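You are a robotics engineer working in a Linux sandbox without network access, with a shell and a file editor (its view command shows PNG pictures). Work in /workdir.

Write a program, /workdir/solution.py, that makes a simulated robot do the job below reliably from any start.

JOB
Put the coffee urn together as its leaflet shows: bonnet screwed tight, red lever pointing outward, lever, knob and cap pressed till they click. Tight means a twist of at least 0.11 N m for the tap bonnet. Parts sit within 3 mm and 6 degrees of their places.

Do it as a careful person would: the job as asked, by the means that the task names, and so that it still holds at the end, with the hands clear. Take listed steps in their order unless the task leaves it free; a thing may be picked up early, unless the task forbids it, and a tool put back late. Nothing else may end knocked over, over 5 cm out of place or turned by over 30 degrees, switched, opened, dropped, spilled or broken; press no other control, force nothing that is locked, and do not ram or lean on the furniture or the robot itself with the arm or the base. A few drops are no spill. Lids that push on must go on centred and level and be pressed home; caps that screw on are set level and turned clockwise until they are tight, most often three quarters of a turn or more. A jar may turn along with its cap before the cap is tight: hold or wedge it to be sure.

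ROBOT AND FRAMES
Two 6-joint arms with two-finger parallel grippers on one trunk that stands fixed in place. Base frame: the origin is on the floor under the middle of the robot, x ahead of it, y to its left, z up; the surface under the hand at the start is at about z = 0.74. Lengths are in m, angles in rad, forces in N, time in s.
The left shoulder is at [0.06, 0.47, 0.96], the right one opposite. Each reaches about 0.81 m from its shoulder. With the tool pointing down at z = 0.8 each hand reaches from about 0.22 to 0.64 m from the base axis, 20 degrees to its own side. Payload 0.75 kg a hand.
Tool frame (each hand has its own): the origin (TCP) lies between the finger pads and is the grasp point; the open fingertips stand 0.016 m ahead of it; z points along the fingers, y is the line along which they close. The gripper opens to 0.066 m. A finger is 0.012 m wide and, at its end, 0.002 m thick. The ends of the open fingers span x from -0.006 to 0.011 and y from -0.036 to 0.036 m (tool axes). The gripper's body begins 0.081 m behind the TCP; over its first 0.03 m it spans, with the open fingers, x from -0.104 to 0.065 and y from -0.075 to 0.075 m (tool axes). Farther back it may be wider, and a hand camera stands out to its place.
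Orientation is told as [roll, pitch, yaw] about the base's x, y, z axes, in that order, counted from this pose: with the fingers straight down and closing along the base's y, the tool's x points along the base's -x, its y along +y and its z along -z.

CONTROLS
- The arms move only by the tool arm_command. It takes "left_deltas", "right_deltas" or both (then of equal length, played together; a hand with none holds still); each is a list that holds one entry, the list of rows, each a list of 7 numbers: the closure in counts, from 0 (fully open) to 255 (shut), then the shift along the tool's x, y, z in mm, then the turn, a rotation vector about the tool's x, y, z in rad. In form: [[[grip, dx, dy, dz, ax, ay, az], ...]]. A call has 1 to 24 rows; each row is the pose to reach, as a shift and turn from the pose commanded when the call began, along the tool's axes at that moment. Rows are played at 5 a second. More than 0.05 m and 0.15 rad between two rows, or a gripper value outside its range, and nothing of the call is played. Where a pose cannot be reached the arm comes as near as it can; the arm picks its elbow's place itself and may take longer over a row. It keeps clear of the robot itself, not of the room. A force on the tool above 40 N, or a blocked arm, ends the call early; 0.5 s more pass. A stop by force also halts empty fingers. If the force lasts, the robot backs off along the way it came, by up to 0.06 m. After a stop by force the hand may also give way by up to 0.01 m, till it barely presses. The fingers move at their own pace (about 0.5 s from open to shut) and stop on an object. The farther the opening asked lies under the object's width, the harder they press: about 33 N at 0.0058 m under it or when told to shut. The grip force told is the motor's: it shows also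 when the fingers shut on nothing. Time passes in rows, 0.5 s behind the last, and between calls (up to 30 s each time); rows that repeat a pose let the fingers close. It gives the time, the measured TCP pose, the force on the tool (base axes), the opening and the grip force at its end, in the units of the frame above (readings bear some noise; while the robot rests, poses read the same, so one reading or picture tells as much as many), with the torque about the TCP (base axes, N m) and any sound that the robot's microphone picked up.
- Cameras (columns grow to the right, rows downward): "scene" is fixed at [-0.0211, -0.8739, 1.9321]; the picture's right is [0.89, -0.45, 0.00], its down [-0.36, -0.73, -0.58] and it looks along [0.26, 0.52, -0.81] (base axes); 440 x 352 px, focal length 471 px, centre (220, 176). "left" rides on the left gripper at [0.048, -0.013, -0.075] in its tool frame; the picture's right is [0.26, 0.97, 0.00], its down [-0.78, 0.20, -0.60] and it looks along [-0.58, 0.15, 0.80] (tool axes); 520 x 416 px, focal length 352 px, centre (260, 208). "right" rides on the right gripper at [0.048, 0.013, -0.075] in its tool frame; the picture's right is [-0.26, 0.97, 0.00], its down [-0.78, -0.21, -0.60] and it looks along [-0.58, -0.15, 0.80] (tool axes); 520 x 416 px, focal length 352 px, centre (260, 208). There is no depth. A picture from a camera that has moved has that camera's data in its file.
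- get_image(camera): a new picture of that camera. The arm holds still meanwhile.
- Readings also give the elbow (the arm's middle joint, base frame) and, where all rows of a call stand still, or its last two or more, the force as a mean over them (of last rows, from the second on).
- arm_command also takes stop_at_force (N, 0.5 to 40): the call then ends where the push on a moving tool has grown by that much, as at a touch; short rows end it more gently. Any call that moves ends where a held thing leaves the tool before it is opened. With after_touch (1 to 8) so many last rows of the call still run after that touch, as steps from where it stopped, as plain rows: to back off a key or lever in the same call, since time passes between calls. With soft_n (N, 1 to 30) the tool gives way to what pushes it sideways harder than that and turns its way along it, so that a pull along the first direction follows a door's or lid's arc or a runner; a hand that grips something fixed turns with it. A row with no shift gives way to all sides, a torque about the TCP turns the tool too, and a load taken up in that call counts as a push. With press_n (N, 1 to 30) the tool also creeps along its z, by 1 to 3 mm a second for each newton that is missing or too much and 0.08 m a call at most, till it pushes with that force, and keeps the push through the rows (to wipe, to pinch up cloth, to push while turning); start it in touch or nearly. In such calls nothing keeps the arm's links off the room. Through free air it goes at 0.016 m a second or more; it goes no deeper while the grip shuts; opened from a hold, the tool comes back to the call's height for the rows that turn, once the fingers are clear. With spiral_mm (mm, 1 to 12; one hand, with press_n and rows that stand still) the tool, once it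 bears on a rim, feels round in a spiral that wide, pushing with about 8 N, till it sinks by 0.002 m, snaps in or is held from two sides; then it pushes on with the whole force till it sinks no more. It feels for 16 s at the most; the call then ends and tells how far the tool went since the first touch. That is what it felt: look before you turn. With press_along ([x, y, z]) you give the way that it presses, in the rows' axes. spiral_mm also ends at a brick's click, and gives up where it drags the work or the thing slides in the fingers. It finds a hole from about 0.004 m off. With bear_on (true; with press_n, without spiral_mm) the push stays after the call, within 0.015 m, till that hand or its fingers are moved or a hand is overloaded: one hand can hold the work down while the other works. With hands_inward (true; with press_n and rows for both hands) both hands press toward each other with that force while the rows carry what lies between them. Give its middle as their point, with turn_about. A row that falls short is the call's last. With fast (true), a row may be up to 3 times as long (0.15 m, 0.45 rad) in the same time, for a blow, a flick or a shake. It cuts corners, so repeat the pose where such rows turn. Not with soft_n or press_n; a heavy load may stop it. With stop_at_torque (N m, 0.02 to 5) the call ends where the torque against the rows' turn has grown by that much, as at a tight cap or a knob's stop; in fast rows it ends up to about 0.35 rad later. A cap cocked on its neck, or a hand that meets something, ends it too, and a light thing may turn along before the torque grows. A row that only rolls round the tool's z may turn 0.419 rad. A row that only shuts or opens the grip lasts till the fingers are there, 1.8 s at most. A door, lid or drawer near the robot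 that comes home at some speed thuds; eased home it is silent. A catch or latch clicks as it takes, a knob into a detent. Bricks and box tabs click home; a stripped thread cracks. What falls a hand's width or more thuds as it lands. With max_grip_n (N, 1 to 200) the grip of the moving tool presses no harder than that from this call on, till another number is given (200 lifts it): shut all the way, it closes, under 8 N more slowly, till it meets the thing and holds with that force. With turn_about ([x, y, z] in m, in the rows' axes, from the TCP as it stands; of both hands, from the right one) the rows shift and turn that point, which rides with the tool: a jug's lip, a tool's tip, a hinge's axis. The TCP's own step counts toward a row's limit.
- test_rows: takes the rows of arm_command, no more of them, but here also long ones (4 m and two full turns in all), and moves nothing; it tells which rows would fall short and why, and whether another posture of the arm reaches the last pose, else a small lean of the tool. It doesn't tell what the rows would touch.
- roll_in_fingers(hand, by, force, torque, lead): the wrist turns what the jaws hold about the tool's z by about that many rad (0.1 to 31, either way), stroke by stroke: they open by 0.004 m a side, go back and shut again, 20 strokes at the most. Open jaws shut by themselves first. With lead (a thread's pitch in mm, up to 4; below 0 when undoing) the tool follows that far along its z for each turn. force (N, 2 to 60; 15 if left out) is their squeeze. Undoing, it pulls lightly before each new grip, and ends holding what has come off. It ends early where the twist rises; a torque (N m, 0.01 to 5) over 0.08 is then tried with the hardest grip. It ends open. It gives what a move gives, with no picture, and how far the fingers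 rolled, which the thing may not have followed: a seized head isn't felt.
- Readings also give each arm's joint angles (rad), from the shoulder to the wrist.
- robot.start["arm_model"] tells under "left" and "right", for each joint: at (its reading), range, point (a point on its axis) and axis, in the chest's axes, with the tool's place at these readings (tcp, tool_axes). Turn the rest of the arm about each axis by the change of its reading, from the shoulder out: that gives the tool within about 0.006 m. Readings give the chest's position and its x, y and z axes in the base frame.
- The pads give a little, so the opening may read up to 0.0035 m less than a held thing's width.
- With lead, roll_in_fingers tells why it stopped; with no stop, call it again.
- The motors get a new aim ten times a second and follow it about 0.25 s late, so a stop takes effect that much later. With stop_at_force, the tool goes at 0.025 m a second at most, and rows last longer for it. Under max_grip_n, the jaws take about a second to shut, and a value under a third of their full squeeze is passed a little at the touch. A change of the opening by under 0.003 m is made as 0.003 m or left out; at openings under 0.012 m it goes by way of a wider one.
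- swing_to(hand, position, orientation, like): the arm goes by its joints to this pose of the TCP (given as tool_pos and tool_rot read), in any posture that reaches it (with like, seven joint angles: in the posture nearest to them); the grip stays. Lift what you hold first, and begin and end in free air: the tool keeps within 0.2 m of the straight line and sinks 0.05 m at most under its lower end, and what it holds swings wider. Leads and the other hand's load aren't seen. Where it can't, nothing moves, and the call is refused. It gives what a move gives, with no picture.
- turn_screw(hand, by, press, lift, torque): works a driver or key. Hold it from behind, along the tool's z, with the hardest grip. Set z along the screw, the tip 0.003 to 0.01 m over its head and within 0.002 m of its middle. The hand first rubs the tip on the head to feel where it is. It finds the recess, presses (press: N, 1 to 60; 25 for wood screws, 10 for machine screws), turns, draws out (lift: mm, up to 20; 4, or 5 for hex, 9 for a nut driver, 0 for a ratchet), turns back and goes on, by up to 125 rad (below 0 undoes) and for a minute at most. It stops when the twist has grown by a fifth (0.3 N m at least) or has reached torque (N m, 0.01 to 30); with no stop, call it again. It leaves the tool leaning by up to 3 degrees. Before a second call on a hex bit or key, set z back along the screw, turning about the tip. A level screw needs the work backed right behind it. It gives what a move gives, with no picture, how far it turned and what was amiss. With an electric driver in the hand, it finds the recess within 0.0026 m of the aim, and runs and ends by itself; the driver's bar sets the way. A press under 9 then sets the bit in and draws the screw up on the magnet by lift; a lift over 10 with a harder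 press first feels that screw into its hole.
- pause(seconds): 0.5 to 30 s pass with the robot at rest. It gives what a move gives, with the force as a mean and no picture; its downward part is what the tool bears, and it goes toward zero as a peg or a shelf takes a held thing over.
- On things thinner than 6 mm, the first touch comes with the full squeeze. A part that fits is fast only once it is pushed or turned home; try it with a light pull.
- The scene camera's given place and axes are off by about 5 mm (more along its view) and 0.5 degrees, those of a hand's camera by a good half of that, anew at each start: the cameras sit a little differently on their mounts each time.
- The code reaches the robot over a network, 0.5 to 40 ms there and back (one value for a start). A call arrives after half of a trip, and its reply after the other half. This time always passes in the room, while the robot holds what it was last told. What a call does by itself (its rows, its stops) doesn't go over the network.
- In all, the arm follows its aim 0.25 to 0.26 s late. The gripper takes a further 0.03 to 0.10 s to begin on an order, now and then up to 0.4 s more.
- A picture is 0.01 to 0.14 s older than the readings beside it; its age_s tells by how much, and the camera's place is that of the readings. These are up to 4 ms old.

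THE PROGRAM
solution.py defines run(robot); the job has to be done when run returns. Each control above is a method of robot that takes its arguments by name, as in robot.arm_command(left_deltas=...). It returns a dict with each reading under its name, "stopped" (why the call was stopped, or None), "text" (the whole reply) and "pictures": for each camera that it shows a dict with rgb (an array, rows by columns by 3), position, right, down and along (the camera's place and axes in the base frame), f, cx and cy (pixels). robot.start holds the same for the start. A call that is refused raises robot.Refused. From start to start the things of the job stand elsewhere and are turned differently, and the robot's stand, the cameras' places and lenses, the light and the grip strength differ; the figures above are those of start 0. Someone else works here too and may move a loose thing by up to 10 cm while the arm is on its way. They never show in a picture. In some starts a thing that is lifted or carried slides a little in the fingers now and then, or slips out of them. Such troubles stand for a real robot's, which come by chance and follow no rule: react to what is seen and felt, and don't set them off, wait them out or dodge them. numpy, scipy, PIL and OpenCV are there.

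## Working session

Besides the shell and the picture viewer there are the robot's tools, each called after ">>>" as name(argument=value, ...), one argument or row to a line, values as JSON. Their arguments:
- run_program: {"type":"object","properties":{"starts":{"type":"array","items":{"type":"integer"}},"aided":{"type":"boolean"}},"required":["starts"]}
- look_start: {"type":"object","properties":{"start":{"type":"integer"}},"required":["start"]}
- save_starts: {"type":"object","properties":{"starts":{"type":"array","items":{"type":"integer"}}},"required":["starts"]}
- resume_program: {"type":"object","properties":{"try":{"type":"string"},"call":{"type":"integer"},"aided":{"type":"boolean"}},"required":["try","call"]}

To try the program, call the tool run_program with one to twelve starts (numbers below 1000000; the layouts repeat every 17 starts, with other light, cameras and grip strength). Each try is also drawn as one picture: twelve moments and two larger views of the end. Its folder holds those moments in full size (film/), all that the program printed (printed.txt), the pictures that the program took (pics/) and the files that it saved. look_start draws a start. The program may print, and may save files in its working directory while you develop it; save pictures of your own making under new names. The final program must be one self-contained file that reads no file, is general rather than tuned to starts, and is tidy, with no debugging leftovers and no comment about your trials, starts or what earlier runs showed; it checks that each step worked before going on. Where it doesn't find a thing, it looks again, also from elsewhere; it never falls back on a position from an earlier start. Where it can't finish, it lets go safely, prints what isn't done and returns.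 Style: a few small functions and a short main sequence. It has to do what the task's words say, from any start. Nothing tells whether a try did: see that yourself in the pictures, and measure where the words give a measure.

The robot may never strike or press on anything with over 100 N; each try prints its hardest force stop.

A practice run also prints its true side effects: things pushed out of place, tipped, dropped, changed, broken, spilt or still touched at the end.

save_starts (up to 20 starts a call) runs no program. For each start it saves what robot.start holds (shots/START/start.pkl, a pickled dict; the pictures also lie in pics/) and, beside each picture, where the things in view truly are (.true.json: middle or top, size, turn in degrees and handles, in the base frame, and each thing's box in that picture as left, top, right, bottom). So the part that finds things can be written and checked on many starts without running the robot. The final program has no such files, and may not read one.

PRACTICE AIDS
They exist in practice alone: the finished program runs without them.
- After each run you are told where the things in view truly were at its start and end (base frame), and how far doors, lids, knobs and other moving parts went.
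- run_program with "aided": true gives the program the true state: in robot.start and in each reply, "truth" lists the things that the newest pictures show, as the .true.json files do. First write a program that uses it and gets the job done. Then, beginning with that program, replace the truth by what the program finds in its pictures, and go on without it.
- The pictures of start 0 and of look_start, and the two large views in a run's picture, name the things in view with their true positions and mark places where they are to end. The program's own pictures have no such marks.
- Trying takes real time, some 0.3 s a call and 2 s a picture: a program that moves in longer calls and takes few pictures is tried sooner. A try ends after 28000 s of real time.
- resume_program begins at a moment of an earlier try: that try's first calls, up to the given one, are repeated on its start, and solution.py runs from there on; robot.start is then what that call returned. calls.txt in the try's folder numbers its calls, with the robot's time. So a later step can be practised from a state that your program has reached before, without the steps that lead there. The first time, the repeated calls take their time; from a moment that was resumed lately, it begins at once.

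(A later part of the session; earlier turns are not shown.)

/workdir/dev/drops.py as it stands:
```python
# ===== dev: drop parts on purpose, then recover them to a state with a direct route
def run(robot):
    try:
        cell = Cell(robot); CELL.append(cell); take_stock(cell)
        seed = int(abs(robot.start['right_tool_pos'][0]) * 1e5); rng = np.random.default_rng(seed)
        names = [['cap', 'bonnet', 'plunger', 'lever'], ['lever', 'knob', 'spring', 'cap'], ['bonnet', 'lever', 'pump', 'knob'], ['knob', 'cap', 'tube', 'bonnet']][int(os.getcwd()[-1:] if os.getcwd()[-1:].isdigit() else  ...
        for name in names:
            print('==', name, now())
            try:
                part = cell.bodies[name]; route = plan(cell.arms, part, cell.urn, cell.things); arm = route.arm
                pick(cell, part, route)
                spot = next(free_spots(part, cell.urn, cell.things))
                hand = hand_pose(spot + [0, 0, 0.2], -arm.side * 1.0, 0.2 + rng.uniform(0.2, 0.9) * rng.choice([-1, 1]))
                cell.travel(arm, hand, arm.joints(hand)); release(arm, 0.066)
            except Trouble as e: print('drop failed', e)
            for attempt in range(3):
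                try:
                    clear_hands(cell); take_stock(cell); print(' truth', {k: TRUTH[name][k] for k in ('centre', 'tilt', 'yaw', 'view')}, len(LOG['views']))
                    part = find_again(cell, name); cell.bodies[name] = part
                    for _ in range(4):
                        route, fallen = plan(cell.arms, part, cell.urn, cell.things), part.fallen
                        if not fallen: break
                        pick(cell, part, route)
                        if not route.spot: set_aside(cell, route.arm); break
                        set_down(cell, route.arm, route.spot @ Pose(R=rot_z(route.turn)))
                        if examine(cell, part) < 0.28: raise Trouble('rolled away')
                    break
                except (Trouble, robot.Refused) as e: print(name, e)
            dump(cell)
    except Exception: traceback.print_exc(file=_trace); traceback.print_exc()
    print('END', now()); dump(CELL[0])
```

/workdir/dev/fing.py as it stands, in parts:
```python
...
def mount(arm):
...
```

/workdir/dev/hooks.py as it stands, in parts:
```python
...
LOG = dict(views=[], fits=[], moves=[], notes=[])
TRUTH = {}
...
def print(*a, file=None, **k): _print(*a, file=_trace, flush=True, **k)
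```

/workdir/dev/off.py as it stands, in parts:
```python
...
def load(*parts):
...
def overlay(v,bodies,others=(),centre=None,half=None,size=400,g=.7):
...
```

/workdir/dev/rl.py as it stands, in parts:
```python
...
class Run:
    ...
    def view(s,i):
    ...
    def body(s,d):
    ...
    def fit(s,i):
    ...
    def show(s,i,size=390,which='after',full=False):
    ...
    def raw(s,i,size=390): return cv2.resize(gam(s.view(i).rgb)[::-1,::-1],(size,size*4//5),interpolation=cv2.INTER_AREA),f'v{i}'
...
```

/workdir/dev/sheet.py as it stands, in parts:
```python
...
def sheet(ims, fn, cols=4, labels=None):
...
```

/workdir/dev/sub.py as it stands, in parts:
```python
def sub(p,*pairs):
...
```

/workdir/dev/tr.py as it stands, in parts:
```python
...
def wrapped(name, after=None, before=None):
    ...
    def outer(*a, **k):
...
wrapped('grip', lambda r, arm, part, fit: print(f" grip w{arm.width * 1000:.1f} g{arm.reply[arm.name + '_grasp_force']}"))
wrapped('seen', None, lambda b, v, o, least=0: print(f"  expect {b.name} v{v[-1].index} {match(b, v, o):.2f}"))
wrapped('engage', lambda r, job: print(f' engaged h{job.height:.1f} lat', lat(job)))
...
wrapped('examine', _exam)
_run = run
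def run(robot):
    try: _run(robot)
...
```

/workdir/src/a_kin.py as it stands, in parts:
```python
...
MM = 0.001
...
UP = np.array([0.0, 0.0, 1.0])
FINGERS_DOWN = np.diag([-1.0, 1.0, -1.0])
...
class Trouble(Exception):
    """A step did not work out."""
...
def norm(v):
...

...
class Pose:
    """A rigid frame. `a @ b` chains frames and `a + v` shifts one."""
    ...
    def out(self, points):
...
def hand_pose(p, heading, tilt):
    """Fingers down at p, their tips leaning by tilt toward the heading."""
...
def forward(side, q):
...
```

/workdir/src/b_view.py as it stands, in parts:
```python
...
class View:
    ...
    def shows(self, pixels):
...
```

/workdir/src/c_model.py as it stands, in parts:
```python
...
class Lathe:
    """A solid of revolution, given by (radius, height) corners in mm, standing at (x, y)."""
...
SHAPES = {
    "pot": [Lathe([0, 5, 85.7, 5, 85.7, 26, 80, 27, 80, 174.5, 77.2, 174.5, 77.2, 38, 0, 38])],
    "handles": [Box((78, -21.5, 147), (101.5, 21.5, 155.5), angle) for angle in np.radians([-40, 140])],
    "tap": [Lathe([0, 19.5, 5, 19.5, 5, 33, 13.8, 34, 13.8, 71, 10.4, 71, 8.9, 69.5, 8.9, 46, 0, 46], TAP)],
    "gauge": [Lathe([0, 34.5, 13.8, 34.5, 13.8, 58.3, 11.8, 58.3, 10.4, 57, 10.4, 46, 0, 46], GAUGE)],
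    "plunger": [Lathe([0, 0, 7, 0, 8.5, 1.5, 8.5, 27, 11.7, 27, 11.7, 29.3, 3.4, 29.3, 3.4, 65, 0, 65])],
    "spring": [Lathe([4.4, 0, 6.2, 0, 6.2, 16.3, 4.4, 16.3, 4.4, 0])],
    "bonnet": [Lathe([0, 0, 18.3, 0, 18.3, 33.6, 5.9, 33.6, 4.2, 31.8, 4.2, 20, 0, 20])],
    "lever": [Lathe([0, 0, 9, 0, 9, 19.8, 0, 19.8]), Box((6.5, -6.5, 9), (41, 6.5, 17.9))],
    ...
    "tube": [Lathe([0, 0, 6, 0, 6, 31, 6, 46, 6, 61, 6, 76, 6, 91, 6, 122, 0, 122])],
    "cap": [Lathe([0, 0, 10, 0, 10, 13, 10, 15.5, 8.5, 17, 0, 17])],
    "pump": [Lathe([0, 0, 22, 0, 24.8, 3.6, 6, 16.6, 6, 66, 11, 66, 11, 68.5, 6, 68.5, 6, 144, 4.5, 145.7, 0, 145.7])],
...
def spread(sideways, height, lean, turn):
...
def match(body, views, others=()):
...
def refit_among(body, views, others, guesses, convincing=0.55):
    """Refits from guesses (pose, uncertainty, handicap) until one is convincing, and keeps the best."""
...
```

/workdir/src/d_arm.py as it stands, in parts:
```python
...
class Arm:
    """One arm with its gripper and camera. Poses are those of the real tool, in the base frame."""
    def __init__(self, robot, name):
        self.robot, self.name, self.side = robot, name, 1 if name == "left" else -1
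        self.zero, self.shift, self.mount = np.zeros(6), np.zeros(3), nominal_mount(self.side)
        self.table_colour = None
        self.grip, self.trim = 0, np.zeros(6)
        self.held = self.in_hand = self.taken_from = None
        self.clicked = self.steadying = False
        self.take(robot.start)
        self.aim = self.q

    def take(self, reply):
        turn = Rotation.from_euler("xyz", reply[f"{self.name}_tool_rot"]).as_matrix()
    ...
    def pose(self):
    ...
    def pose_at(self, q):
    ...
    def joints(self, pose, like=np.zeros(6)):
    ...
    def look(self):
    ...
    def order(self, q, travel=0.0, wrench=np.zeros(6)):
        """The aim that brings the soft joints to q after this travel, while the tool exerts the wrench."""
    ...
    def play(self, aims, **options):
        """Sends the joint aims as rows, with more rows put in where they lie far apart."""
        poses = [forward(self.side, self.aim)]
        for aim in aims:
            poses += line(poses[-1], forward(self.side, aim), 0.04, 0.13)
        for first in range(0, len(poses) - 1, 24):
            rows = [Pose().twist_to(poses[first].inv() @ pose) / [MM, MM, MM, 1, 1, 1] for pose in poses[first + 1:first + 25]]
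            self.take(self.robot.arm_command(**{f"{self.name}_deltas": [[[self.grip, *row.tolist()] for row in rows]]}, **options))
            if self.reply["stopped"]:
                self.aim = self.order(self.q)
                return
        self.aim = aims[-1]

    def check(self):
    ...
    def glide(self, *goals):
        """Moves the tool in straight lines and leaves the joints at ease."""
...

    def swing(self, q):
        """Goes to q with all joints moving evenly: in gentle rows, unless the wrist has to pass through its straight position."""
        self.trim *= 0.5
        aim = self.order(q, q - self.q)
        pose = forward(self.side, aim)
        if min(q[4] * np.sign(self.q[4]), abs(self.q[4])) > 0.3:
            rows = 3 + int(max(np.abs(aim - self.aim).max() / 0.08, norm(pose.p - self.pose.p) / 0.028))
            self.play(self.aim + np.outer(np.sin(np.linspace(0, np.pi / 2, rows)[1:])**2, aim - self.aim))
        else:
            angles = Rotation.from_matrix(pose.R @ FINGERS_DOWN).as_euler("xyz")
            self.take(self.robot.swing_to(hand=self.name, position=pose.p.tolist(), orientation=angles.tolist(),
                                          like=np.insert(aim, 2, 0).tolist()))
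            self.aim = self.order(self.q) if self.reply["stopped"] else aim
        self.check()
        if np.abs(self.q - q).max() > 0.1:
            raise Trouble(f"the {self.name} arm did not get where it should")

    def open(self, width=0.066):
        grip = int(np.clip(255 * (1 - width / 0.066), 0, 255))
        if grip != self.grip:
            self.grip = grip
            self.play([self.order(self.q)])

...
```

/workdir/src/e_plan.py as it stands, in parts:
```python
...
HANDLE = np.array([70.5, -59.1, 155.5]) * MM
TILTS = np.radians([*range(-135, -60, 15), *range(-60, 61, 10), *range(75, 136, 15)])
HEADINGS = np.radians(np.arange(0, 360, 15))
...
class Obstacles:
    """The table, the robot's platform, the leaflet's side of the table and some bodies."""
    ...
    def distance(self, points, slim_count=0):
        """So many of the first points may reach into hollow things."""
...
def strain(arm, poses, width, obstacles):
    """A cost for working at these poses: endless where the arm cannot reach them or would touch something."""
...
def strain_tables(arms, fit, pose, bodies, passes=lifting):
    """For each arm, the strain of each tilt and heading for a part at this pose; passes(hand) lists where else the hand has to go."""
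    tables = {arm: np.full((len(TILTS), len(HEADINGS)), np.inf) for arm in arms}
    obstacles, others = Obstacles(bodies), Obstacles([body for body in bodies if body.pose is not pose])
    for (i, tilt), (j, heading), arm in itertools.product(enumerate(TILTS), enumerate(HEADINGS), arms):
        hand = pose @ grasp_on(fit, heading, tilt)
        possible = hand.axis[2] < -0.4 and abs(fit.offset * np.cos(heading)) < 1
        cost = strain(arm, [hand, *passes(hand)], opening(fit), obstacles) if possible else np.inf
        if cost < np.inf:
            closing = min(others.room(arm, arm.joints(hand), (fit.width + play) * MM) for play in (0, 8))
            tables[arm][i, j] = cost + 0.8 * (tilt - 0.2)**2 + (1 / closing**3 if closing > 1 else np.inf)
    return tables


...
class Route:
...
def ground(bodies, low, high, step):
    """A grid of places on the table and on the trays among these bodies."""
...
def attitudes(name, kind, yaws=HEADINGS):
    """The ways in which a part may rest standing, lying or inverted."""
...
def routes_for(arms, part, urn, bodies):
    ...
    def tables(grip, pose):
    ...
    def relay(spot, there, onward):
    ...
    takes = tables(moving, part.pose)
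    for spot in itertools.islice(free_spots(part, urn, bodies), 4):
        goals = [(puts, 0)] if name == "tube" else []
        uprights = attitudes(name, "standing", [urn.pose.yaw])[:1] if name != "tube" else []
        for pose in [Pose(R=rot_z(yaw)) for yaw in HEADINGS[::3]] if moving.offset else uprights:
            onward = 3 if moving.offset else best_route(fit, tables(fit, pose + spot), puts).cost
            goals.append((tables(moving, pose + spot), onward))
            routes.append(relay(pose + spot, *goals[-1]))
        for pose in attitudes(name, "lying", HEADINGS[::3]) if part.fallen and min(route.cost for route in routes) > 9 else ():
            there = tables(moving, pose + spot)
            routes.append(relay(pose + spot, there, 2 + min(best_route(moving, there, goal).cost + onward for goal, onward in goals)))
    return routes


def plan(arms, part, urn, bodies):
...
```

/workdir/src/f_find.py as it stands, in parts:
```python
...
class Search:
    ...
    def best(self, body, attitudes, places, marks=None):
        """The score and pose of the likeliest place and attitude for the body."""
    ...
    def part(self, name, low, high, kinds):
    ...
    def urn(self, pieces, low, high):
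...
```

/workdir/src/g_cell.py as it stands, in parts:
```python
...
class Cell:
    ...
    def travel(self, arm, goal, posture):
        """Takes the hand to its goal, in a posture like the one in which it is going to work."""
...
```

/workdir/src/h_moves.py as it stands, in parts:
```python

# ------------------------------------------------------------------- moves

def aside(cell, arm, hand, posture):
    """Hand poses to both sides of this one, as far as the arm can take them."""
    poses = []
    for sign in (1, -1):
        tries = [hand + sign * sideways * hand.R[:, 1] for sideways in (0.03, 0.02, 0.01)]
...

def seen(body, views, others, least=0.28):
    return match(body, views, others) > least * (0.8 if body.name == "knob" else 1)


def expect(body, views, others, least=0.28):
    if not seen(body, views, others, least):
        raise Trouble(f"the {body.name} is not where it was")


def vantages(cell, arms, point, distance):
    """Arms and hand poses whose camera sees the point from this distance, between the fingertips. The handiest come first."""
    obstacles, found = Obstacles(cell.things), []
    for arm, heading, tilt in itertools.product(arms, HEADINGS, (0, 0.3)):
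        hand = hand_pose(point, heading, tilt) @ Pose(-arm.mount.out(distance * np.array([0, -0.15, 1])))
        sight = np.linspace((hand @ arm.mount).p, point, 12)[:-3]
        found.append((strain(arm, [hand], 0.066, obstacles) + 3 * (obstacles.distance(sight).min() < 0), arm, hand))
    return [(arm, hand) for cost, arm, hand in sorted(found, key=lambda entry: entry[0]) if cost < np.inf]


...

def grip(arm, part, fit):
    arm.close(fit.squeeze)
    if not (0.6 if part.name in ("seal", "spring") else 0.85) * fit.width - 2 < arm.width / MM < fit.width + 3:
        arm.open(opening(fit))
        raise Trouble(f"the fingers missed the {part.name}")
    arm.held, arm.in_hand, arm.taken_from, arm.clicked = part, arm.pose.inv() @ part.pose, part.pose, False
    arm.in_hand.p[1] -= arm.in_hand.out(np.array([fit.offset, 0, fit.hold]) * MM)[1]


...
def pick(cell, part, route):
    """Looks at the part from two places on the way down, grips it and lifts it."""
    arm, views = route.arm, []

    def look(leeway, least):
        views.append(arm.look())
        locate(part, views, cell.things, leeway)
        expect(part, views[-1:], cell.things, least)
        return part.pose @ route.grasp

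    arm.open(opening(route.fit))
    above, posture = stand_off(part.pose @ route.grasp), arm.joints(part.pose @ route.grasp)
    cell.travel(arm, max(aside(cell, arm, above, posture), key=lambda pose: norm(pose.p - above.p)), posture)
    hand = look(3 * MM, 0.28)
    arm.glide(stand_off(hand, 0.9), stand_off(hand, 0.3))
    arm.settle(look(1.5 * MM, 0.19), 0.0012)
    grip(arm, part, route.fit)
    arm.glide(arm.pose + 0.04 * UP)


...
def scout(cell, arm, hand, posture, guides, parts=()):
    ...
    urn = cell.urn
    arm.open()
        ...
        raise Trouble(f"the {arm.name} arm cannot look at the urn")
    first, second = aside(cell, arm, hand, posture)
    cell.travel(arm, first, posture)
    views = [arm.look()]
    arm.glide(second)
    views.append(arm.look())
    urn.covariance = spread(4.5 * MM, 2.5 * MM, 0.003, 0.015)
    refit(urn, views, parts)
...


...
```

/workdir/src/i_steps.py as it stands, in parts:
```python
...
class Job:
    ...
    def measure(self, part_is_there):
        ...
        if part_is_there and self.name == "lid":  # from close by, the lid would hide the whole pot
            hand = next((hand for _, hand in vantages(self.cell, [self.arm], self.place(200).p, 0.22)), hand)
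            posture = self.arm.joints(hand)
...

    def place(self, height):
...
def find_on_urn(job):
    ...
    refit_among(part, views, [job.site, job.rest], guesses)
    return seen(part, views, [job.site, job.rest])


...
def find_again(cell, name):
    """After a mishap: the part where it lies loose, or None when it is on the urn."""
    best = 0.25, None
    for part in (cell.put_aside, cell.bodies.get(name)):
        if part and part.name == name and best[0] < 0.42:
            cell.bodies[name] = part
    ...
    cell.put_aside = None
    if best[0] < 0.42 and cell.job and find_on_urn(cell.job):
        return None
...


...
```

>>> run_program(
  starts=[60,61,62,63],
  aided=true,
)

```text
start 60: the program ran to its end; ended at 1474 s after 513 calls; force stops 1, the hardest at 44 N; side effects: urn plunger on the floor; urn bonnet on the floor; picture: runs/021_start60/film.png
truly, at the start (base frame, m): coffee urn middle [0.508, -0.015, 0.827], turned -109.0 degrees; pump tube middle [0.587, -0.388, 0.817], turned -175.0 degrees; grounds basket middle [0.532, -0.284, 0.768], turned -176.0 degrees; water spreader middle [0.378, 0.263, 0.761], turned -90.0 degrees; urn lid middle [0.532, 0.33, 0.763], turned -90.0 degrees; tap plunger middle [0.44, -0.235, 0.777], turned -90.0 degrees; tap spring middle [0.356, -0.246, 0.752], turned -172.0 degrees; gauge seal middle [0.65, -0.327, 0.753], turned 151.0 degrees; gauge tube middle [0.505, -0.4, 0.805], turned -90.0 degrees; sight knob middle [0.421, 0.465, 0.754], turned -135.0 degrees; tap bonnet middle [0.434, -0.502, 0.757], turned 3.0 degrees; tap lever middle [0.294, -0.402, 0.748], turned -7.0 degrees; gauge cap middle [0.439, -0.358, 0.752], turned -60.0 degrees; parts tray middle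 [0.47, -0.315, 0.755], turned -90.0 degrees; parts tray middle [0.47, 0.315, 0.746], turned -90.0 degrees
truly, at the end (base frame, m): coffee urn middle [0.508, -0.015, 0.827], turned -109.0 degrees; pump tube middle [0.587, -0.388, 0.817], turned -175.0 degrees; grounds basket middle [0.532, -0.284, 0.768], turned -176.0 degrees; water spreader middle [0.378, 0.263, 0.761], turned -90.0 degrees; urn lid middle [0.532, 0.33, 0.763], turned -90.0 degrees; tap plunger middle [0.11, -0.455, 0.012], turned -138.0 degrees; gauge seal middle [0.65, -0.327, 0.753], turned 151.0 degrees; gauge tube middle [0.504, -0.4, 0.805], turned -90.0 degrees; sight knob middle [0.421, 0.465, 0.754], turned -135.0 degrees; tap lever middle [0.483, 0.161, 0.75], turned 107.0 degrees; gauge cap middle [0.371, 0.019, 0.748], turned 27.0 degrees; parts tray middle [0.47, 0.315, 0.746], turned -90.0 degrees; parts tray middle [0.469, -0.315, 0.755], turned -90.0 degrees; coffee urn leaflet middle [0.884, 0.118, 0.873], turned -101.0 degrees

start 61: the program ran to its end; ended at 257 s after 121 calls; force stops 0; side effects: none; picture: runs/021_start61/film.png
truly, at the start (base frame, m): coffee urn middle [0.486, -0.009, 0.827], turned -92.0 degrees; pump tube middle [0.293, -0.365, 0.817], turned 151.0 degrees; grounds basket middle [0.45, -0.32, 0.768], turned -90.0 degrees; water spreader middle [0.307, 0.261, 0.762], turned 104.0 degrees; urn lid middle [0.48, 0.342, 0.763], turned -83.0 degrees; tap plunger middle [0.318, -0.276, 0.777], turned -45.0 degrees; gauge seal middle [0.344, -0.541, 0.753], turned -130.0 degrees; gauge tube middle [0.405, -0.45, 0.805], turned -90.0 degrees; sight knob middle [0.338, 0.372, 0.758], turned -132.0 degrees; tap bonnet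 middle [0.251, -0.526, 0.757], turned 152.0 degrees; tap lever middle [0.257, -0.264, 0.752], turned 20.0 degrees; gauge cap middle [0.48, -0.528, 0.748], turned -114.0 degrees; parts tray middle [0.37, -0.365, 0.755], turned -90.0 degrees; parts tray middle [0.42, 0.32, 0.746], turned -83.0 degrees; coffee urn leaflet middle [0.776, -0.145, 0.873], turned -79.0 degrees
truly, at the end (base frame, m): coffee urn middle [0.486, -0.009, 0.827], turned -92.0 degrees; grounds basket middle [0.45, -0.32, 0.768], turned -90.0 degrees; water spreader middle [0.307, 0.261, 0.762], turned 104.0 degrees; urn lid middle [0.48, 0.342, 0.763], turned -83.0 degrees; gauge seal middle [0.344, -0.541, 0.753], turned -130.0 degrees; sight knob middle [0.374, -0.046, 0.754], turned 3.0 degrees; tap bonnet middle [0.251, -0.526, 0.757], turned 152.0 degrees; tap lever middle [0.316, -0.06, 0.75], turned -11.0 degrees; gauge cap middle [0.48, -0.528, 0.748], turned -114.0 degrees; parts tray middle [0.37, -0.365, 0.755], turned -90.0 degrees; parts tray middle [0.42, 0.32, 0.746], turned -83.0 degrees

start 62: the program ran to its end; ended at 760 s after 304 calls; force stops 0; side effects: urn bonnet on the floor; picture: runs/021_start62/film.png
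truly, at the start (base frame, m): coffee urn middle [0.496, 0.014, 0.827], turned -107.0 degrees; pump tube middle [0.57, -0.385, 0.817], turned -90.0 degrees; grounds basket middle [0.55, -0.27, 0.768], turned -90.0 degrees; water spreader middle [0.365, 0.327, 0.762], turned 178.0 degrees; urn lid middle [0.566, 0.377, 0.763], turned -89.0 degrees; tap plunger middle [0.645, -0.229, 0.773], turned 57.0 degrees; tap spring middle [0.397, -0.364, 0.752], turned 60.0 degrees; gauge seal middle [0.444, -0.419, 0.757], turned 153.0 degrees; gauge tube middle [0.505, -0.4, 0.805], turned -90.0 degrees; sight knob middle [0.424, 0.459, 0.758], turned -156.0 degrees; tap bonnet middle [0.528, -0.486, 0.757], turned 80.0 degrees; tap lever middle [0.351, -0.221, 0.752], turned 79.0 degrees; gauge cap middle [0.422, -0.281, 0.752], turned -127.0 degrees; parts tray middle [0.504, 0.362, 0.746], turned -89.0 degrees; parts tray middle [0.47, -0.315, 0.755], turned -90.0 degrees
truly, at the end (base frame, m): coffee urn middle [0.496, 0.014, 0.827], turned -107.0 degrees; pump tube middle [0.57, -0.385, 0.817], turned -90.0 degrees; grounds basket middle [0.55, -0.27, 0.768], turned -90.0 degrees; water spreader middle [0.365, 0.327, 0.762], turned 178.0 degrees; urn lid middle [0.566, 0.377, 0.763], turned -89.0 degrees; tap plunger middle [0.645, -0.229, 0.773], turned 57.0 degrees; gauge seal middle [0.444, -0.419, 0.757], turned 153.0 degrees; gauge tube middle [0.505, -0.4, 0.805], turned -90.0 degrees; sight knob middle [0.424, 0.459, 0.758], turned -156.0 degrees; tap bonnet middle [-0.08, 1.637, 0.017], turned 150.0 degrees; tap lever middle [0.324, 0.03, 0.748], turned 40.0 degrees; gauge cap middle [0.422, -0.281, 0.752], turned -127.0 degrees; parts tray middle [0.47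, -0.315, 0.755], turned -90.0 degrees

start 63: the program ran to its end; ended at 497 s after 178 calls; force stops 0; side effects: urn tube is still touched; picture: runs/021_start63/film.png
truly, at the start (base frame, m): coffee urn middle [0.547, 0.093, 0.827], turned -89.0 degrees; pump tube middle [0.554, -0.34, 0.817], turned -73.0 degrees; grounds basket middle [0.5, -0.22, 0.768], turned -90.0 degrees; water spreader middle [0.295, 0.35, 0.762], turned 25.0 degrees; urn lid middle [0.494, 0.423, 0.763], turned -80.0 degrees; tap plunger middle [0.39, -0.185, 0.777], turned -90.0 degrees; tap spring middle [0.303, -0.308, 0.752], turned 45.0 degrees; gauge seal middle [0.596, -0.277, 0.753], turned 52.0 degrees; gauge tube middle [0.455, -0.35, 0.805], turned -90.0 degrees; sight knob middle [0.269, 0.517, 0.756], turned 117.0 degrees; tap bonnet middle [0.294, -0.374, 0.761], turned 111.0 degrees; tap lever middle [0.311, -0.187, 0.754], turned -90.0 degrees; gauge cap middle [0.475, -0.385, 0.752], turned 156.0 degrees; parts tray middle [0.42, -0.265, 0.755], turned -90.0 degrees; parts tray middle [0.435, 0.397, 0.746], turned -80.0 degrees
truly, at the end (base frame, m): coffee urn middle [0.547, 0.093, 0.827], turned -89.0 degrees; pump tube middle [0.555, -0.339, 0.817], turned -73.0 degrees; grounds basket middle [0.501, -0.22, 0.768], turned -90.0 degrees; water spreader middle [0.295, 0.35, 0.762], turned 25.0 degrees; urn lid middle [0.494, 0.423, 0.763], turned -80.0 degrees; tap plunger middle [0.391, -0.185, 0.777], turned -90.0 degrees; gauge seal middle [0.596, -0.277, 0.753], turned 52.0 degrees; gauge tube middle [0.434, 0.074, 0.851], turned 11.0 degrees; sight knob middle [0.269, 0.517, 0.756], turned 117.0 degrees; tap bonnet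 middle [0.296, -0.374, 0.761], turned 111.0 degrees; tap lever middle [0.312, -0.187, 0.754], turned -90.0 degrees; gauge cap middle [0.317, -0.036, 0.748], turned 97.0 degrees; parts tray middle [0.435, 0.397, 0.746], turned -80.0 degrees; parts tray middle [0.421, -0.265, 0.755], turned -90.0 degrees; coffee urn leaflet middle [0.8, -0.022, 0.873], turned -86.0 degrees
```

```bash
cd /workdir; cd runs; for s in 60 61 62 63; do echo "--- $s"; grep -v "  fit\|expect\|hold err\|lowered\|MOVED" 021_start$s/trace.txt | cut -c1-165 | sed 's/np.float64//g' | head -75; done
```

```text
--- 60
STOCK t29/60 02:25:05 missing [] []
== cap t29/60 02:25:05
 route right c0.4 tilt 10 None
 grip w18.9 g32.8
  TEXT 111.7 None ['right hand out of reach, approached as far as the arm can: row 21 (row 21: the arm is stretched; short by 0.012 m and 0.017 rad)']
drop failed the right arm did not get where it should
cap the right arm did not get where it should
cap the right arm did not get where it should
cap the right arm did not get where it should
== bonnet t145/144 02:26:21
 route right c2.5 tilt 40 None
  TEXT 162.5 stopped in row 4 (right hand): the force on the tool passed its limit at 44 N (the readings are from after the stop); the commanded pose is now the meas
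 grip w33.0 g18.7
  TEXT 177.9 None ['heard: thud, thud']
  TEXT 179.8 None ['heard: thud']
STOCK t220/254 02:28:40 missing [] ["bonnet off 444 fallen False {'name': 'tap bonnet', 'centre': [0.436, -0.498, 0.757], 'size': [0.038, 0.038, 0.034], 'yaw': 2.0, 
 truth {'centre': [0.436, -0.498, 0.757], 'tilt': 0, 'yaw': 2.0, 'view': 18} 33
 EXAM bonnet v34 q0.20 lean 88/0 at [227.0 -95.0 760.0] err [-209.0  403.0    3.0] tv18
bonnet the bonnet was not found
STOCK t337/369 02:31:07 missing [] ["bonnet off 267 fallen False {'name': 'tap bonnet', 'centre': [0.436, -0.498, 0.757], 'size': [0.038, 0.038, 0.034], 'yaw': 2.0, 
 truth {'centre': [0.436, -0.498, 0.757], 'tilt': 0, 'yaw': 2.0, 'view': 18} 49
 EXAM bonnet v50 q0.23 lean 87/0 at [ 435.0 -220.0  764.0] err [ -1.0 278.0   7.0] tv18
bonnet the bonnet was not found
STOCK t450/483 02:33:18 missing [] ["bonnet off 267 fallen False {'name': 'tap bonnet', 'centre': [0.436, -0.498, 0.757], 'size': [0.038, 0.038, 0.034], 'yaw': 2.0, 
 truth {'centre': [0.436, -0.498, 0.757], 'tilt': 0, 'yaw': 2.0, 'view': 18} 65
 EXAM bonnet v66 q0.19 lean 178/0 at [ 354.0 -233.0  765.0] err [-82.0 265.0   8.0] tv18
bonnet the bonnet was not found
== plunger t520/483 02:33:47
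 route right c0.6 tilt 20 None
 grip w5.7 g31.3
  TEXT 552.6 None ['heard: thud, thud']
STOCK t594/628 02:35:59 missing [] ["bonnet off 445 fallen False {'name': 'tap bonnet', 'centre': [0.436, -0.498, 0.757], 'size': [0.038, 0.038, 0.034], 'yaw': 2.0, 
 truth {'centre': [0.44, -0.235, 0.777], 'tilt': 0, 'yaw': -90.0, 'view': 18} 83
 EXAM plunger v84 q0.60 lean 83/0 at [293.0 -42.0 756.0] err [-147.0  193.0  -21.0] tv18
 route right c3.4 tilt 60 [320.0 -80.0 740.0]
 grip w5.5 g30.6
plunger it found no way there; nothing moved
  TEXT 729.8 None ['heard: thud']
STOCK t773/805 02:39:24 missing [] ["bonnet off 265 fallen False {'name': 'tap bonnet', 'centre': [0.436, -0.498, 0.757], 'size': [0.038, 0.038, 0.034], 'yaw': 2.0, 
 truth {'centre': [0.44, -0.235, 0.777], 'tilt': 0, 'yaw': -90.0, 'view': 18} 102
 EXAM plunger v103 q0.23 lean 85/0 at [ 264.0 -488.0  747.0] err [-176.0 -253.0  -30.0] tv18
 EXAM plunger v105 q0.15 lean 84/0 at [ 196.0 -507.0  751.0] err [-244.0 -272.0  -26.0] tv18
plunger the plunger was not found
STOCK t932/964 02:42:33 missing [] ["bonnet off 266 fallen False {'name': 'tap bonnet', 'centre': [0.436, -0.498, 0.757], 'size': [0.038, 0.038, 0.034], 'yaw': 2.0, 
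 truth {'centre': [0.44, -0.235, 0.777], 'tilt': 0, 'yaw': -90.0, 'view': 18} 120
 EXAM plunger v121 q0.16 lean 81/0 at [ 192.0 -508.0  756.0] err [-248.0 -273.0  -21.0] tv18
plunger the plunger was not found
== lever t1021/964 02:43:22
 route right c2.7 tilt 10 [322.0 -21.0 742.0]
 grip w16.9 g33.0
  TEXT 1071.6 None ['heard: thud']
STOCK t1113/1147 02:46:43 missing [] ["lever off 594 fallen False {'name': 'tap lever', 'centre': [0.294, -0.402, 0.748], 'size': [0.018, 0.051, 0.02], 'yaw': -7.0, 
 truth {'centre': [0.294, -0.402, 0.748], 'tilt': 15, 'yaw': -7.0, 'view': 18} 138
 EXAM lever v140 q0.59 lean 179/15 at [483.0 160.0 751.0] err [189.0 562.0   3.0] tv18
lever there is no way to take the lever
STOCK t1258/1291 02:50:14 missing [] ["lever off 593 fallen False {'name': 'tap lever', 'centre': [0.294, -0.402, 0.748], 'size': [0.018, 0.051, 0.02], 'yaw': -7.0, 
 truth {'centre': [0.294, -0.402, 0.748], 'tilt': 15, 'yaw': -7.0, 'view': 18} 155
 EXAM lever v157 q0.62 lean 179/15 at [483.0 160.0 752.0] err [189.0 562.0   4.0] tv18
lever there is no way to take the lever
STOCK t1401/1433 02:53:43 missing [] ["lever off 593 fallen False {'name': 'tap lever', 'centre': [0.294, -0.402, 0.748], 'size': [0.018, 0.051, 0.02], 'yaw': -7.0, 
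 truth {'centre': [0.294, -0.402, 0.748], 'tilt': 15, 'yaw': -7.0, 'view': 18} 172
 EXAM lever v174 q0.59 lean 179/15 at [483.0 160.0 752.0] err [189.0 562.0   4.0] tv18
lever there is no way to take the lever
END t1401/1474 02:54:46
--- 61
STOCK t30/60 02:25:07 missing [] []
== lever t30/60 02:25:07
 route right c2.3 tilt -10 [303.0  20.0 742.0]
 grip w16.6 g32.6
  TEXT 113.9 None ['right hand out of reach, approached as far as the arm can: row 3 (row 3: joint 5 at its end (1 is at the shoulder); short by 0.006 m and 0.017 ra
drop failed the right arm did not get where it should
  TEXT 134.4 None ['heard: thud']
lever the right arm did not get where it should
lever the right arm did not get where it should
lever the right arm did not get where it should
== knob t148/146 02:26:34
 route left c0.7 tilt 30 None
 grip w34.2 g33.3
  TEXT 182.2 None ['heard: thud']
knob the right arm did not get where it should
knob the right arm did not get where it should
knob the right arm did not get where it should
== spring t195/194 02:27:17
 route right c9.9 tilt -20 [340.0 -40.0 740.0]
drop failed the right arm did not get where it should
spring the right arm did not get where it should
spring the right arm did not get where it should
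spring the right arm did not get where it should
== cap t236/234 02:27:55
 route right c0.2 tilt 10 None
drop failed the right arm did not get where it should
cap the right arm did not get where it should
cap the right arm did not get where it should
cap the right arm did not get where it should
END t257/255 02:28:14
--- 62
STOCK t30/60 02:24:51 missing [] []
== bonnet t30/60 02:24:51
 route right c2.7 tilt 40 None
 grip w36.5 g18.7
  TEXT 111.4 None ['heard: thud']
STOCK t155/189 02:27:04 missing [] ["bonnet off 587 fallen True {'name': 'tap bonnet', 'centre': [0.528, -0.486, 0.757], 'size': [0.038, 0.038, 0.034], 'yaw': 80.0, 
 truth {'centre': [0.528, -0.486, 0.757], 'tilt': 0, 'yaw': 80.0, 'view': 15} 30
 EXAM bonnet v31 q0.65 lean 179/0 at [329.0  64.0 763.0] err [-199.0  550.0    6.0] tv15
 route left c15.4 tilt 135 [340.0  97.0 758.0]
 grip w36.9 g18.9
bonnet it found no way there; nothing moved
STOCK t328/361 02:30:37 missing [] ["bonnet off 9 fallen True {'name': 'tap bonnet', 'centre': [0.269, 0.199, 0.757], 'size': [0.038, 0.038, 0.034], 'yaw': -80.0, 't
 truth {'centre': [0.269, 0.199, 0.757], 'tilt': 180, 'yaw': -80.0, 'view': 48} 49
 EXAM bonnet v50 q0.68 lean 179/180 at [262.0 198.0 761.0] err [-7.0 -1.0  4.0] tv50
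 route left c16.0 tilt 135 [260.0  97.0 758.0]
 grip w37.0 g18.0
bonnet it found no way there; nothing moved
STOCK t498/532 02:33:51 missing [] ["urn off 9 fallen False {'name': 'coffee urn', 'centre': [0.496, 0.014, 0.827], 'size': [0.224, 0.238, 0.175], 'yaw': -107.0, 'ti
 truth {'centre': [0.269, 0.224, 0.757], 'tilt': 180, 'yaw': -80.0, 'view': 67} 68
 EXAM bonnet v69 q0.68 lean 179/180 at [262.0 222.0 761.0] err [-7.0 -2.0  4.0] tv69
 route left c15.0 tilt 135 [260.0  97.0 758.0]
 grip w37.0 g17.7
bonnet it found no way there; nothing moved
== lever t498/614 02:35:17
 route right c1.7 tilt 10 [362.0 -21.0 742.0]
 grip w16.5 g31.1
  TEXT 654.0 None ['right hand out of reach, approached as far as the arm can: row 6 (row 6: joint 5 at its end (1 is at the shoulder); short by 0.013 m and 0.0 rad)
drop failed the right arm did not get where it should
  TEXT 672.6 None ['heard: thud']
lever the right arm did not get where it should
lever the right arm did not get where it should
lever the right arm did not get where it should
== pump t693/691 02:36:59
 route right c1.8 tilt 50 None
drop failed the fingers missed the pump
pump the right arm did not get where it should
pump the right arm did not get where it should
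pump the right arm did not get where it should
== knob t740/738 02:37:57
 route left c0.7 tilt 30 None
  TEXT 742.5 None ['heard: thud, thud']
  TEXT 743.6 None ['heard: thud, thud']
drop failed the right arm did not get where it should
knob the right arm did not get where it should
knob the right arm did not get where it should
knob the right arm did not get where it should
END t760/758 02:38:16
--- 63
STOCK t29/60 02:25:08 missing [] []
== knob t29/60 02:25:08
 route left c0.8 tilt 30 None
drop failed the knob is not where it was
STOCK t148/183 02:27:14 missing [] ["urn off 9 fallen False {'name': 'coffee urn', 'centre': [0.547, 0.093, 0.827], 'size': [0.224, 0.238, 0.175], 'yaw': -89.0, 'til
 truth {'centre': [0.269, 0.517, 0.756], 'tilt': 7, 'yaw': 117.0, 'view': 28} 29
 EXAM knob v30 q0.35 lean 6/7 at [271.0 521.0 757.0] err [2.0 4.0 1.0] tv30
 route left c0.7 tilt 30 None
== cap t148/221 02:27:47
 route right c3.4 tilt 20 [300.0  80.0 740.0]
 grip w18.7 g27.3
drop failed the right arm did not get where it should
STOCK t323/355 02:30:37 missing [] ["urn off 9 fallen False {'name': 'coffee urn', 'centre': [0.547, 0.093, 0.827], 'size': [0.224, 0.238, 0.175], 'yaw': -89.0, 'til
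 truth {'centre': [0.356, 0.015, 0.748], 'tilt': 0, 'yaw': 100.0, 'view': 47} 48
 EXAM cap v49 q0.28 lean 177/0 at [354.0  27.0 748.0] err [-2.0 12.0  0.0] tv49
 EXAM cap v51 q0.29 lean 0/0 at [362.0  17.0 749.0] err [45.0 53.0  1.0] tv51
 route right c1.1 tilt 40 None
== tube t323/403 02:31:22
 route right c1.0 tilt 40 None
 grip w10.4 g27.1
  TEXT 447.5 None ['right hand out of reach, approached as far as the arm can: row 7 (row 7: the arm is stretched; short by 0.007 m and 0.052 rad)']
drop failed the right arm did not get where it should
tube the right arm did not get where it should
tube the right arm did not get where it should
tube the right arm did not get where it should
== bonnet t468/417 02:32:27
drop failed there is no way to take the bonnet
bonnet the right arm did not get where it should
bonnet the right arm did not get where it should
bonnet the right arm did not get where it should
END t497/417 02:33:09
```

```bash
cd /workdir/dev; grep "fit" ../runs/021_start63/trace.txt | grep "v49\|v51" | sort -t q -k2 -r | awk '{print $1,$2,$5}' | sort -k3 -r | head -6;  grep "fit" ../runs/021_start63/trace.txt | head -4; grep "v30 " ../runs/021_start63/trace.txt | grep fit | awk '{print $1,$2,$5}' | sort -k3 -r | head -3; grep "v50 " ../runs/021_start62/trace.txt | grep fit | awk '{print $1,$2,$5}' | sort -k3 -r | head -3; grep "v140 " ../runs/021_start60/trace.txt | grep fit | awk '{print $1,$2,$5}' | sort -k3 -r | head -2
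```

```text
fit135 v51 q0.29
fit134 v51 q0.29
fit133 v49 q0.28
fit108 v49 q0.28
fit107 v49 q0.28
fit118 v49 q0.27
  fit24 v14 locate* knob q0.19 d [ 1.6 -0.3  1.9  0.1  0.0 -0.0]
  fit25 v14 locate* knob q0.20 d [ 2.0 -0.4  2.4  0.6 -0.9 -0.0]
  fit50 v30 examine* knob q0.33 d [ 1.7 -1.7  2.1 -4.6 -2.1 -0.0]
  fit51 v30 examine* knob q0.35 d [ 1.6 -1.9  2.0 -5.5 -1.6 -0.1]
fit51 v30 q0.35
fit50 v30 q0.33
fit76 v30 q0.26
fit135 v50 q0.68
fit109 v50 q0.68
fit110 v50 q0.55
fit501 v140 q0.59
fit441 v140 q0.49
```

```bash
cd /workdir/dev; python3 - <<'EOF'
from rl import *
o=[]
for run,ids in (('021_start63',(133,135,25,51)),('021_start62',(135,)),('021_start60',(501,))):
    r=Run(run)
    for i in ids: o.append(r.show(i,260))
r=Run('021_start63')
for i in (48,50): 
    v=r.view(i);b=r.fit(135)[2];o.append((overlay(v,[b],[],b.pose.p+.008*UP,.03,260),f'v{i}'))
o.append(r.raw(14,325));o.append(r.raw(49,325))
sheet([x[0] for x in o],'/workdir/view/a.png',5,[x[1] for x in o])
EOF
```

```text
(no output)
```

View /workdir/view/a.png

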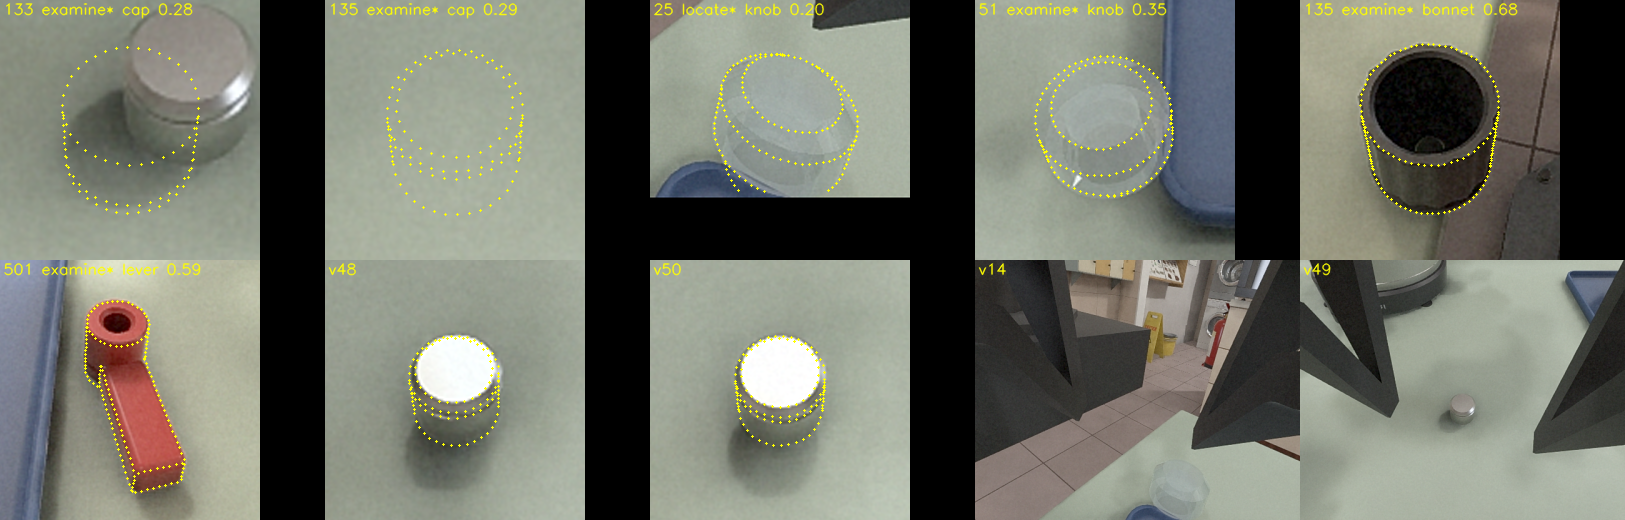

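```bash
cd /workdir/dev && cat > /tmp/p3.py <<'EOF'
from sub import sub
s=open('../src/d_arm.py').read()
a=s.index('    def swing(');b=s.index('    def open(')
s=s[:a]+'''    def jump(self, aim):
        """Sends the arm to its aim by the joints. Unlike rows, this does not count from the last command."""
        pose = forward(self.side, aim)
        angles = Rotation.from_matrix(pose.R @ FINGERS_DOWN).as_euler("xyz")
        with contextlib.suppress(self.robot.Refused):
            self.take(self.robot.swing_to(hand=self.name, position=pose.p.tolist(), orientation=angles.tolist(),
                                          like=np.insert(aim, 2, 0).tolist()))
            self.aim_is_exact = not self.reply["stopped"]
            self.aim = aim if self.aim_is_exact else self.order(self.q)
            self.check()

    def swing(self, q):
        """Goes to q with all joints moving evenly: in gentle rows, unless the wrist has to pass through its straight position."""
        self.trim *= 0.5
        aim = self.order(q, q - self.q)
        if min(q[4] * np.sign(self.q[4]), abs(self.q[4])) < 0.3:
            self.jump(aim)
        elif not self.aim_is_exact:
            self.jump(self.order(self.q))
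        if self.aim is not aim:
            rows = 3 + int(max(np.abs(aim - self.aim).max() / 0.08, norm(self.pose_at(q).p - self.pose.p) / 0.028))
            self.play(self.aim + np.outer(np.sin(np.linspace(0, np.pi / 2, rows)[1:])**2, aim - self.aim))
            self.check()
        if np.abs(self.q - q).max() > 0.1:
            self.jump(aim)
        if np.abs(self.q - q).max() > 0.1:
            raise Trouble(f"the {self.name} arm did not get where it should")

'''+s[b:]
open('../src/d_arm.py','w').write(s)
sub('src/d_arm.py',
('''        self.aim = self.q

''','''        self.aim, self.aim_is_exact = self.order(self.q), False

'''),
('''            if self.reply["stopped"]:
                self.aim = self.order(self.q)
                return
''','''            if self.reply["stopped"] or "short by" in self.reply["text"]:
                self.aim, self.aim_is_exact = self.order(self.q), False
                return
'''))
sub('src/c_model.py',
('Lathe([0, 0, 18.3, 0, 18.3','Lathe([0, 19, 14.5, 19, 14.5, 0, 18.3, 0, 18.3'),
('Lathe([0, 0, 10, 0, 10, 13,','Lathe([0, 12, 6.3, 12, 6.3, 0, 10, 0, 10, 13,'))
sub('src/e_plan.py',
('''TILTS = np.radians([*range(-135, -60, 15), *range(-60, 61, 10), *range(75, 136, 15)])''','''TILTS = np.radians([*range(-165, -60, 15), *range(-60, 61, 10), *range(75, 181, 15)])'''),
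('''            tables[arm][i, j] = cost + 0.8 * (tilt - 0.2)**2 + ''','''            slant = np.arctan2(-hand.R[2, 0], -hand.R[2, 2])
            tables[arm][i, j] = cost + 0.8 * (slant - 0.2)**2 + '''),
('min(route.cost for route in routes) > 9 else ():','min(route.cost for route in routes) > 7 else ():'),
('''for goal, onward in goals)))
''','''for goal, onward in goals)))
        for pose in attitudes(name, "inverted", HEADINGS[::3]) if part.pose.lean > 2.4 else ():
            routes.append(relay(pose + spot, tables(moving, pose + spot), 15))
'''))
s=open('../src/h_moves.py').read()
a=s.index('def vantages');b=s.index('def grip(')
s=s[:a]+'''def vantage(cell, arms, point, distance):
    """The handiest arm and hand pose whose camera sees the point from this distance, between the fingertips."""
    obstacles, found = Obstacles(cell.things), []
    for arm, heading, tilt in itertools.product(arms, HEADINGS, (0, 0.3)):
        hand = hand_pose(point, heading, tilt) @ Pose(-arm.mount.out(distance * np.array([0, -0.15, 1])))
        sight = np.linspace((hand @ arm.mount).p, point, 12)[:-3]
        found.append((strain(arm, [hand], 0.066, obstacles) + 3 * (obstacles.distance(sight).min() < 0), arm, hand))
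    cost, arm, hand = min(found, key=lambda entry: entry[0])
    if cost == np.inf:
        raise Trouble("no camera gets near enough")
    return arm, hand


def look_around(cell, arm, hand, posture):
    """Two views, from both sides of this pose."""
    arm.open()
    first, second = aside(cell, arm, hand, posture)
    cell.travel(arm, first, posture)
    view = arm.look()
    arm.glide(second)
    return [view, arm.look()]


def examine(cell, part):
    """Looks closely at a loose part to tell which way up it rests. Returns how well it shows."""
    top = SHAPES[part.name][0].top
    middle = part.pose.out(UP * top / 2)
    arm, hand = vantage(cell, cell.arms, middle, 0.15 + 0.8 * top)
    views = look_around(cell, arm, hand, arm.joints(hand))
    spot, doubt = ground(cell.things, middle, middle + 0.001, 1)[0], spread(5 * MM, 2.5 * MM, 0.06, 0.12)
    guesses = [(pose + spot, doubt, 0) for kind in ("standing", "lying", "inverted") for pose in attitudes(part.name, kind)]
    refit_among(part, views, cell.things, [(part.pose, doubt, 0), *guesses], convincing=1)
    return clarity(part, views, cell.things)


'''+s[b:]
open('../src/h_moves.py','w').write(s)
sub('src/h_moves.py',
('''def seen(body, views, others, least=0.28):
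    return match(body, views, others) > least * (0.8 if body.name == "knob" else 1)


def expect(body, views, others, least=0.28):
    if not seen(body, views, others, least):
''','''def clarity(body, views, others):
    """How well the body shows, with allowance for the faint outline of glass."""
    return match(body, views, others) * {"knob": 1.6, "tube": 1.2}.get(body.name, 1)


def expect(body, views, others, least=FAINT):
    if clarity(body, views, others) < least:
'''),
('''# ------------------------------------------------------------------- moves

''','''# ------------------------------------------------------------------- moves

FAINT, PLAIN = 0.28, 0.42  # outlines that show this well may be, or surely are, the thing sought


'''),
('hand = look(3 * MM, 0.28)','hand = look(3 * MM, FAINT)'),
('look(1.5 * MM, 0.19)','look(1.5 * MM, 0.65 * FAINT)'),
('''    first, second = aside(cell, arm, hand, posture)
    cell.travel(arm, first, posture)
    views = [arm.look()]
    arm.glide(second)
    views.append(arm.look())
    urn.covariance''','''    views = look_around(cell, arm, hand, posture)
    urn.covariance'''))
sub('src/i_steps.py',
('''next((hand for _, hand in vantages(self.cell, [self.arm], self.place(200).p, 0.22)), hand)''','''vantage(self.cell, [self.arm], self.place(200).p, 0.22)[1]'''),
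('''    return seen(part, views, [job.site, job.rest])''','''    return clarity(part, views, [job.site, job.rest]) > FAINT'''),
('examine(cell, part) < 0.28','examine(cell, part) < FAINT'),
('best = 0.25, None','best = FAINT, None'),
('part.name == name and best[0] < 0.42','part.name == name and best[0] < PLAIN'),
('if best[0] < 0.42 and cell.job','if best[0] < PLAIN and cell.job'))
sub('dev/tr.py',("""wrapped('seen', None, lambda b, v, o, least=0: print(f"  expect {b.name} v{v[-1].index} {match(b, v, o):.2f}"))""","""wrapped('clarity', lambda r, b, v, o: print(f"  expect {b.name} v{v[-1].index} {r:.2f}"))"""),
("_run = run\n","""_jump = Arm.jump
def jump(self, aim):
    q = self.q; _jump(self, aim)
    if np.abs(aim - q).max() > .1 or self.aim is not aim: print('  jump', self.name[0], self.aim is aim, q * 57.3, aim * 57.3, self.reply['stopped'])
Arm.jump = jump
_run = run
"""))
sub('dev/drops.py',("""                hand = hand_pose(spot + [0, 0, 0.2], -arm.side * 1.0, 0.2 + rng.uniform(0.2, 0.9) * rng.choice([-1, 1]))
""","""                for _ in range(200):
                    hand = hand_pose(spot + [0.02, 0, 0.06 + SHAPES[name][0].top], rng.uniform(-3, 3), rng.uniform(-.9, .9))
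                    if (hand @ arm.in_hand).lean > 0.9 and strain(arm, [hand], .066, cell.obstacles(arm)) < 2: break
"""),("int(os.getcwd()[-1:] if os.getcwd()[-1:].isdigit() else seed) % 4","int(np.argmin(np.abs(np.array(WHICH) - robot.start['right_tool_pos'][0])))"),
("def run(robot):","WHICH = %s\ndef run(robot):" % '[]'),("print(' truth', {k: TRUTH[name][k] for k in ('centre', 'tilt', 'yaw', 'view')}, len(LOG['views']))","0"))
EOF
PYTHONPATH=. python3 /tmp/p3.py; python3 - <<'EOF'
import pickle,glob
print([ (s,pickle.load(open(f'/workdir/shots/{s}/start.pkl','rb'))['right_tool_pos'][0]) for s in (1,2,3,4,6,7)])
EOF
grep -n "truth" hooks.py | head; python3 - <<'EOF'
import pickle
L=pickle.load(open('/workdir/runs/021_start60/log.pkl','rb'))
for i in (139,140): print([(t['name'],t['centre']) for t in L['views'][i]['truth']])
EOF
```

```text
[(1, 0.3573), (2, 0.3147), (3, 0.3256), (4, 0.3278), (6, 0.3288), (7, 0.3045)]
18:    for t in r.get('truth') or []:
20:    LOG['views'].append(dict(arm=self.name, q=self.q, width=self.width, f=pic['f'], cx=pic['cx'], cy=pic['cy'], t=self.reply['t'], truth=r.get('truth'),
40:    extra = [l for l in extra if 'picture' not in l.lower() and not l.startswith(('truth', 'stops so far'))]
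[]
[]
```

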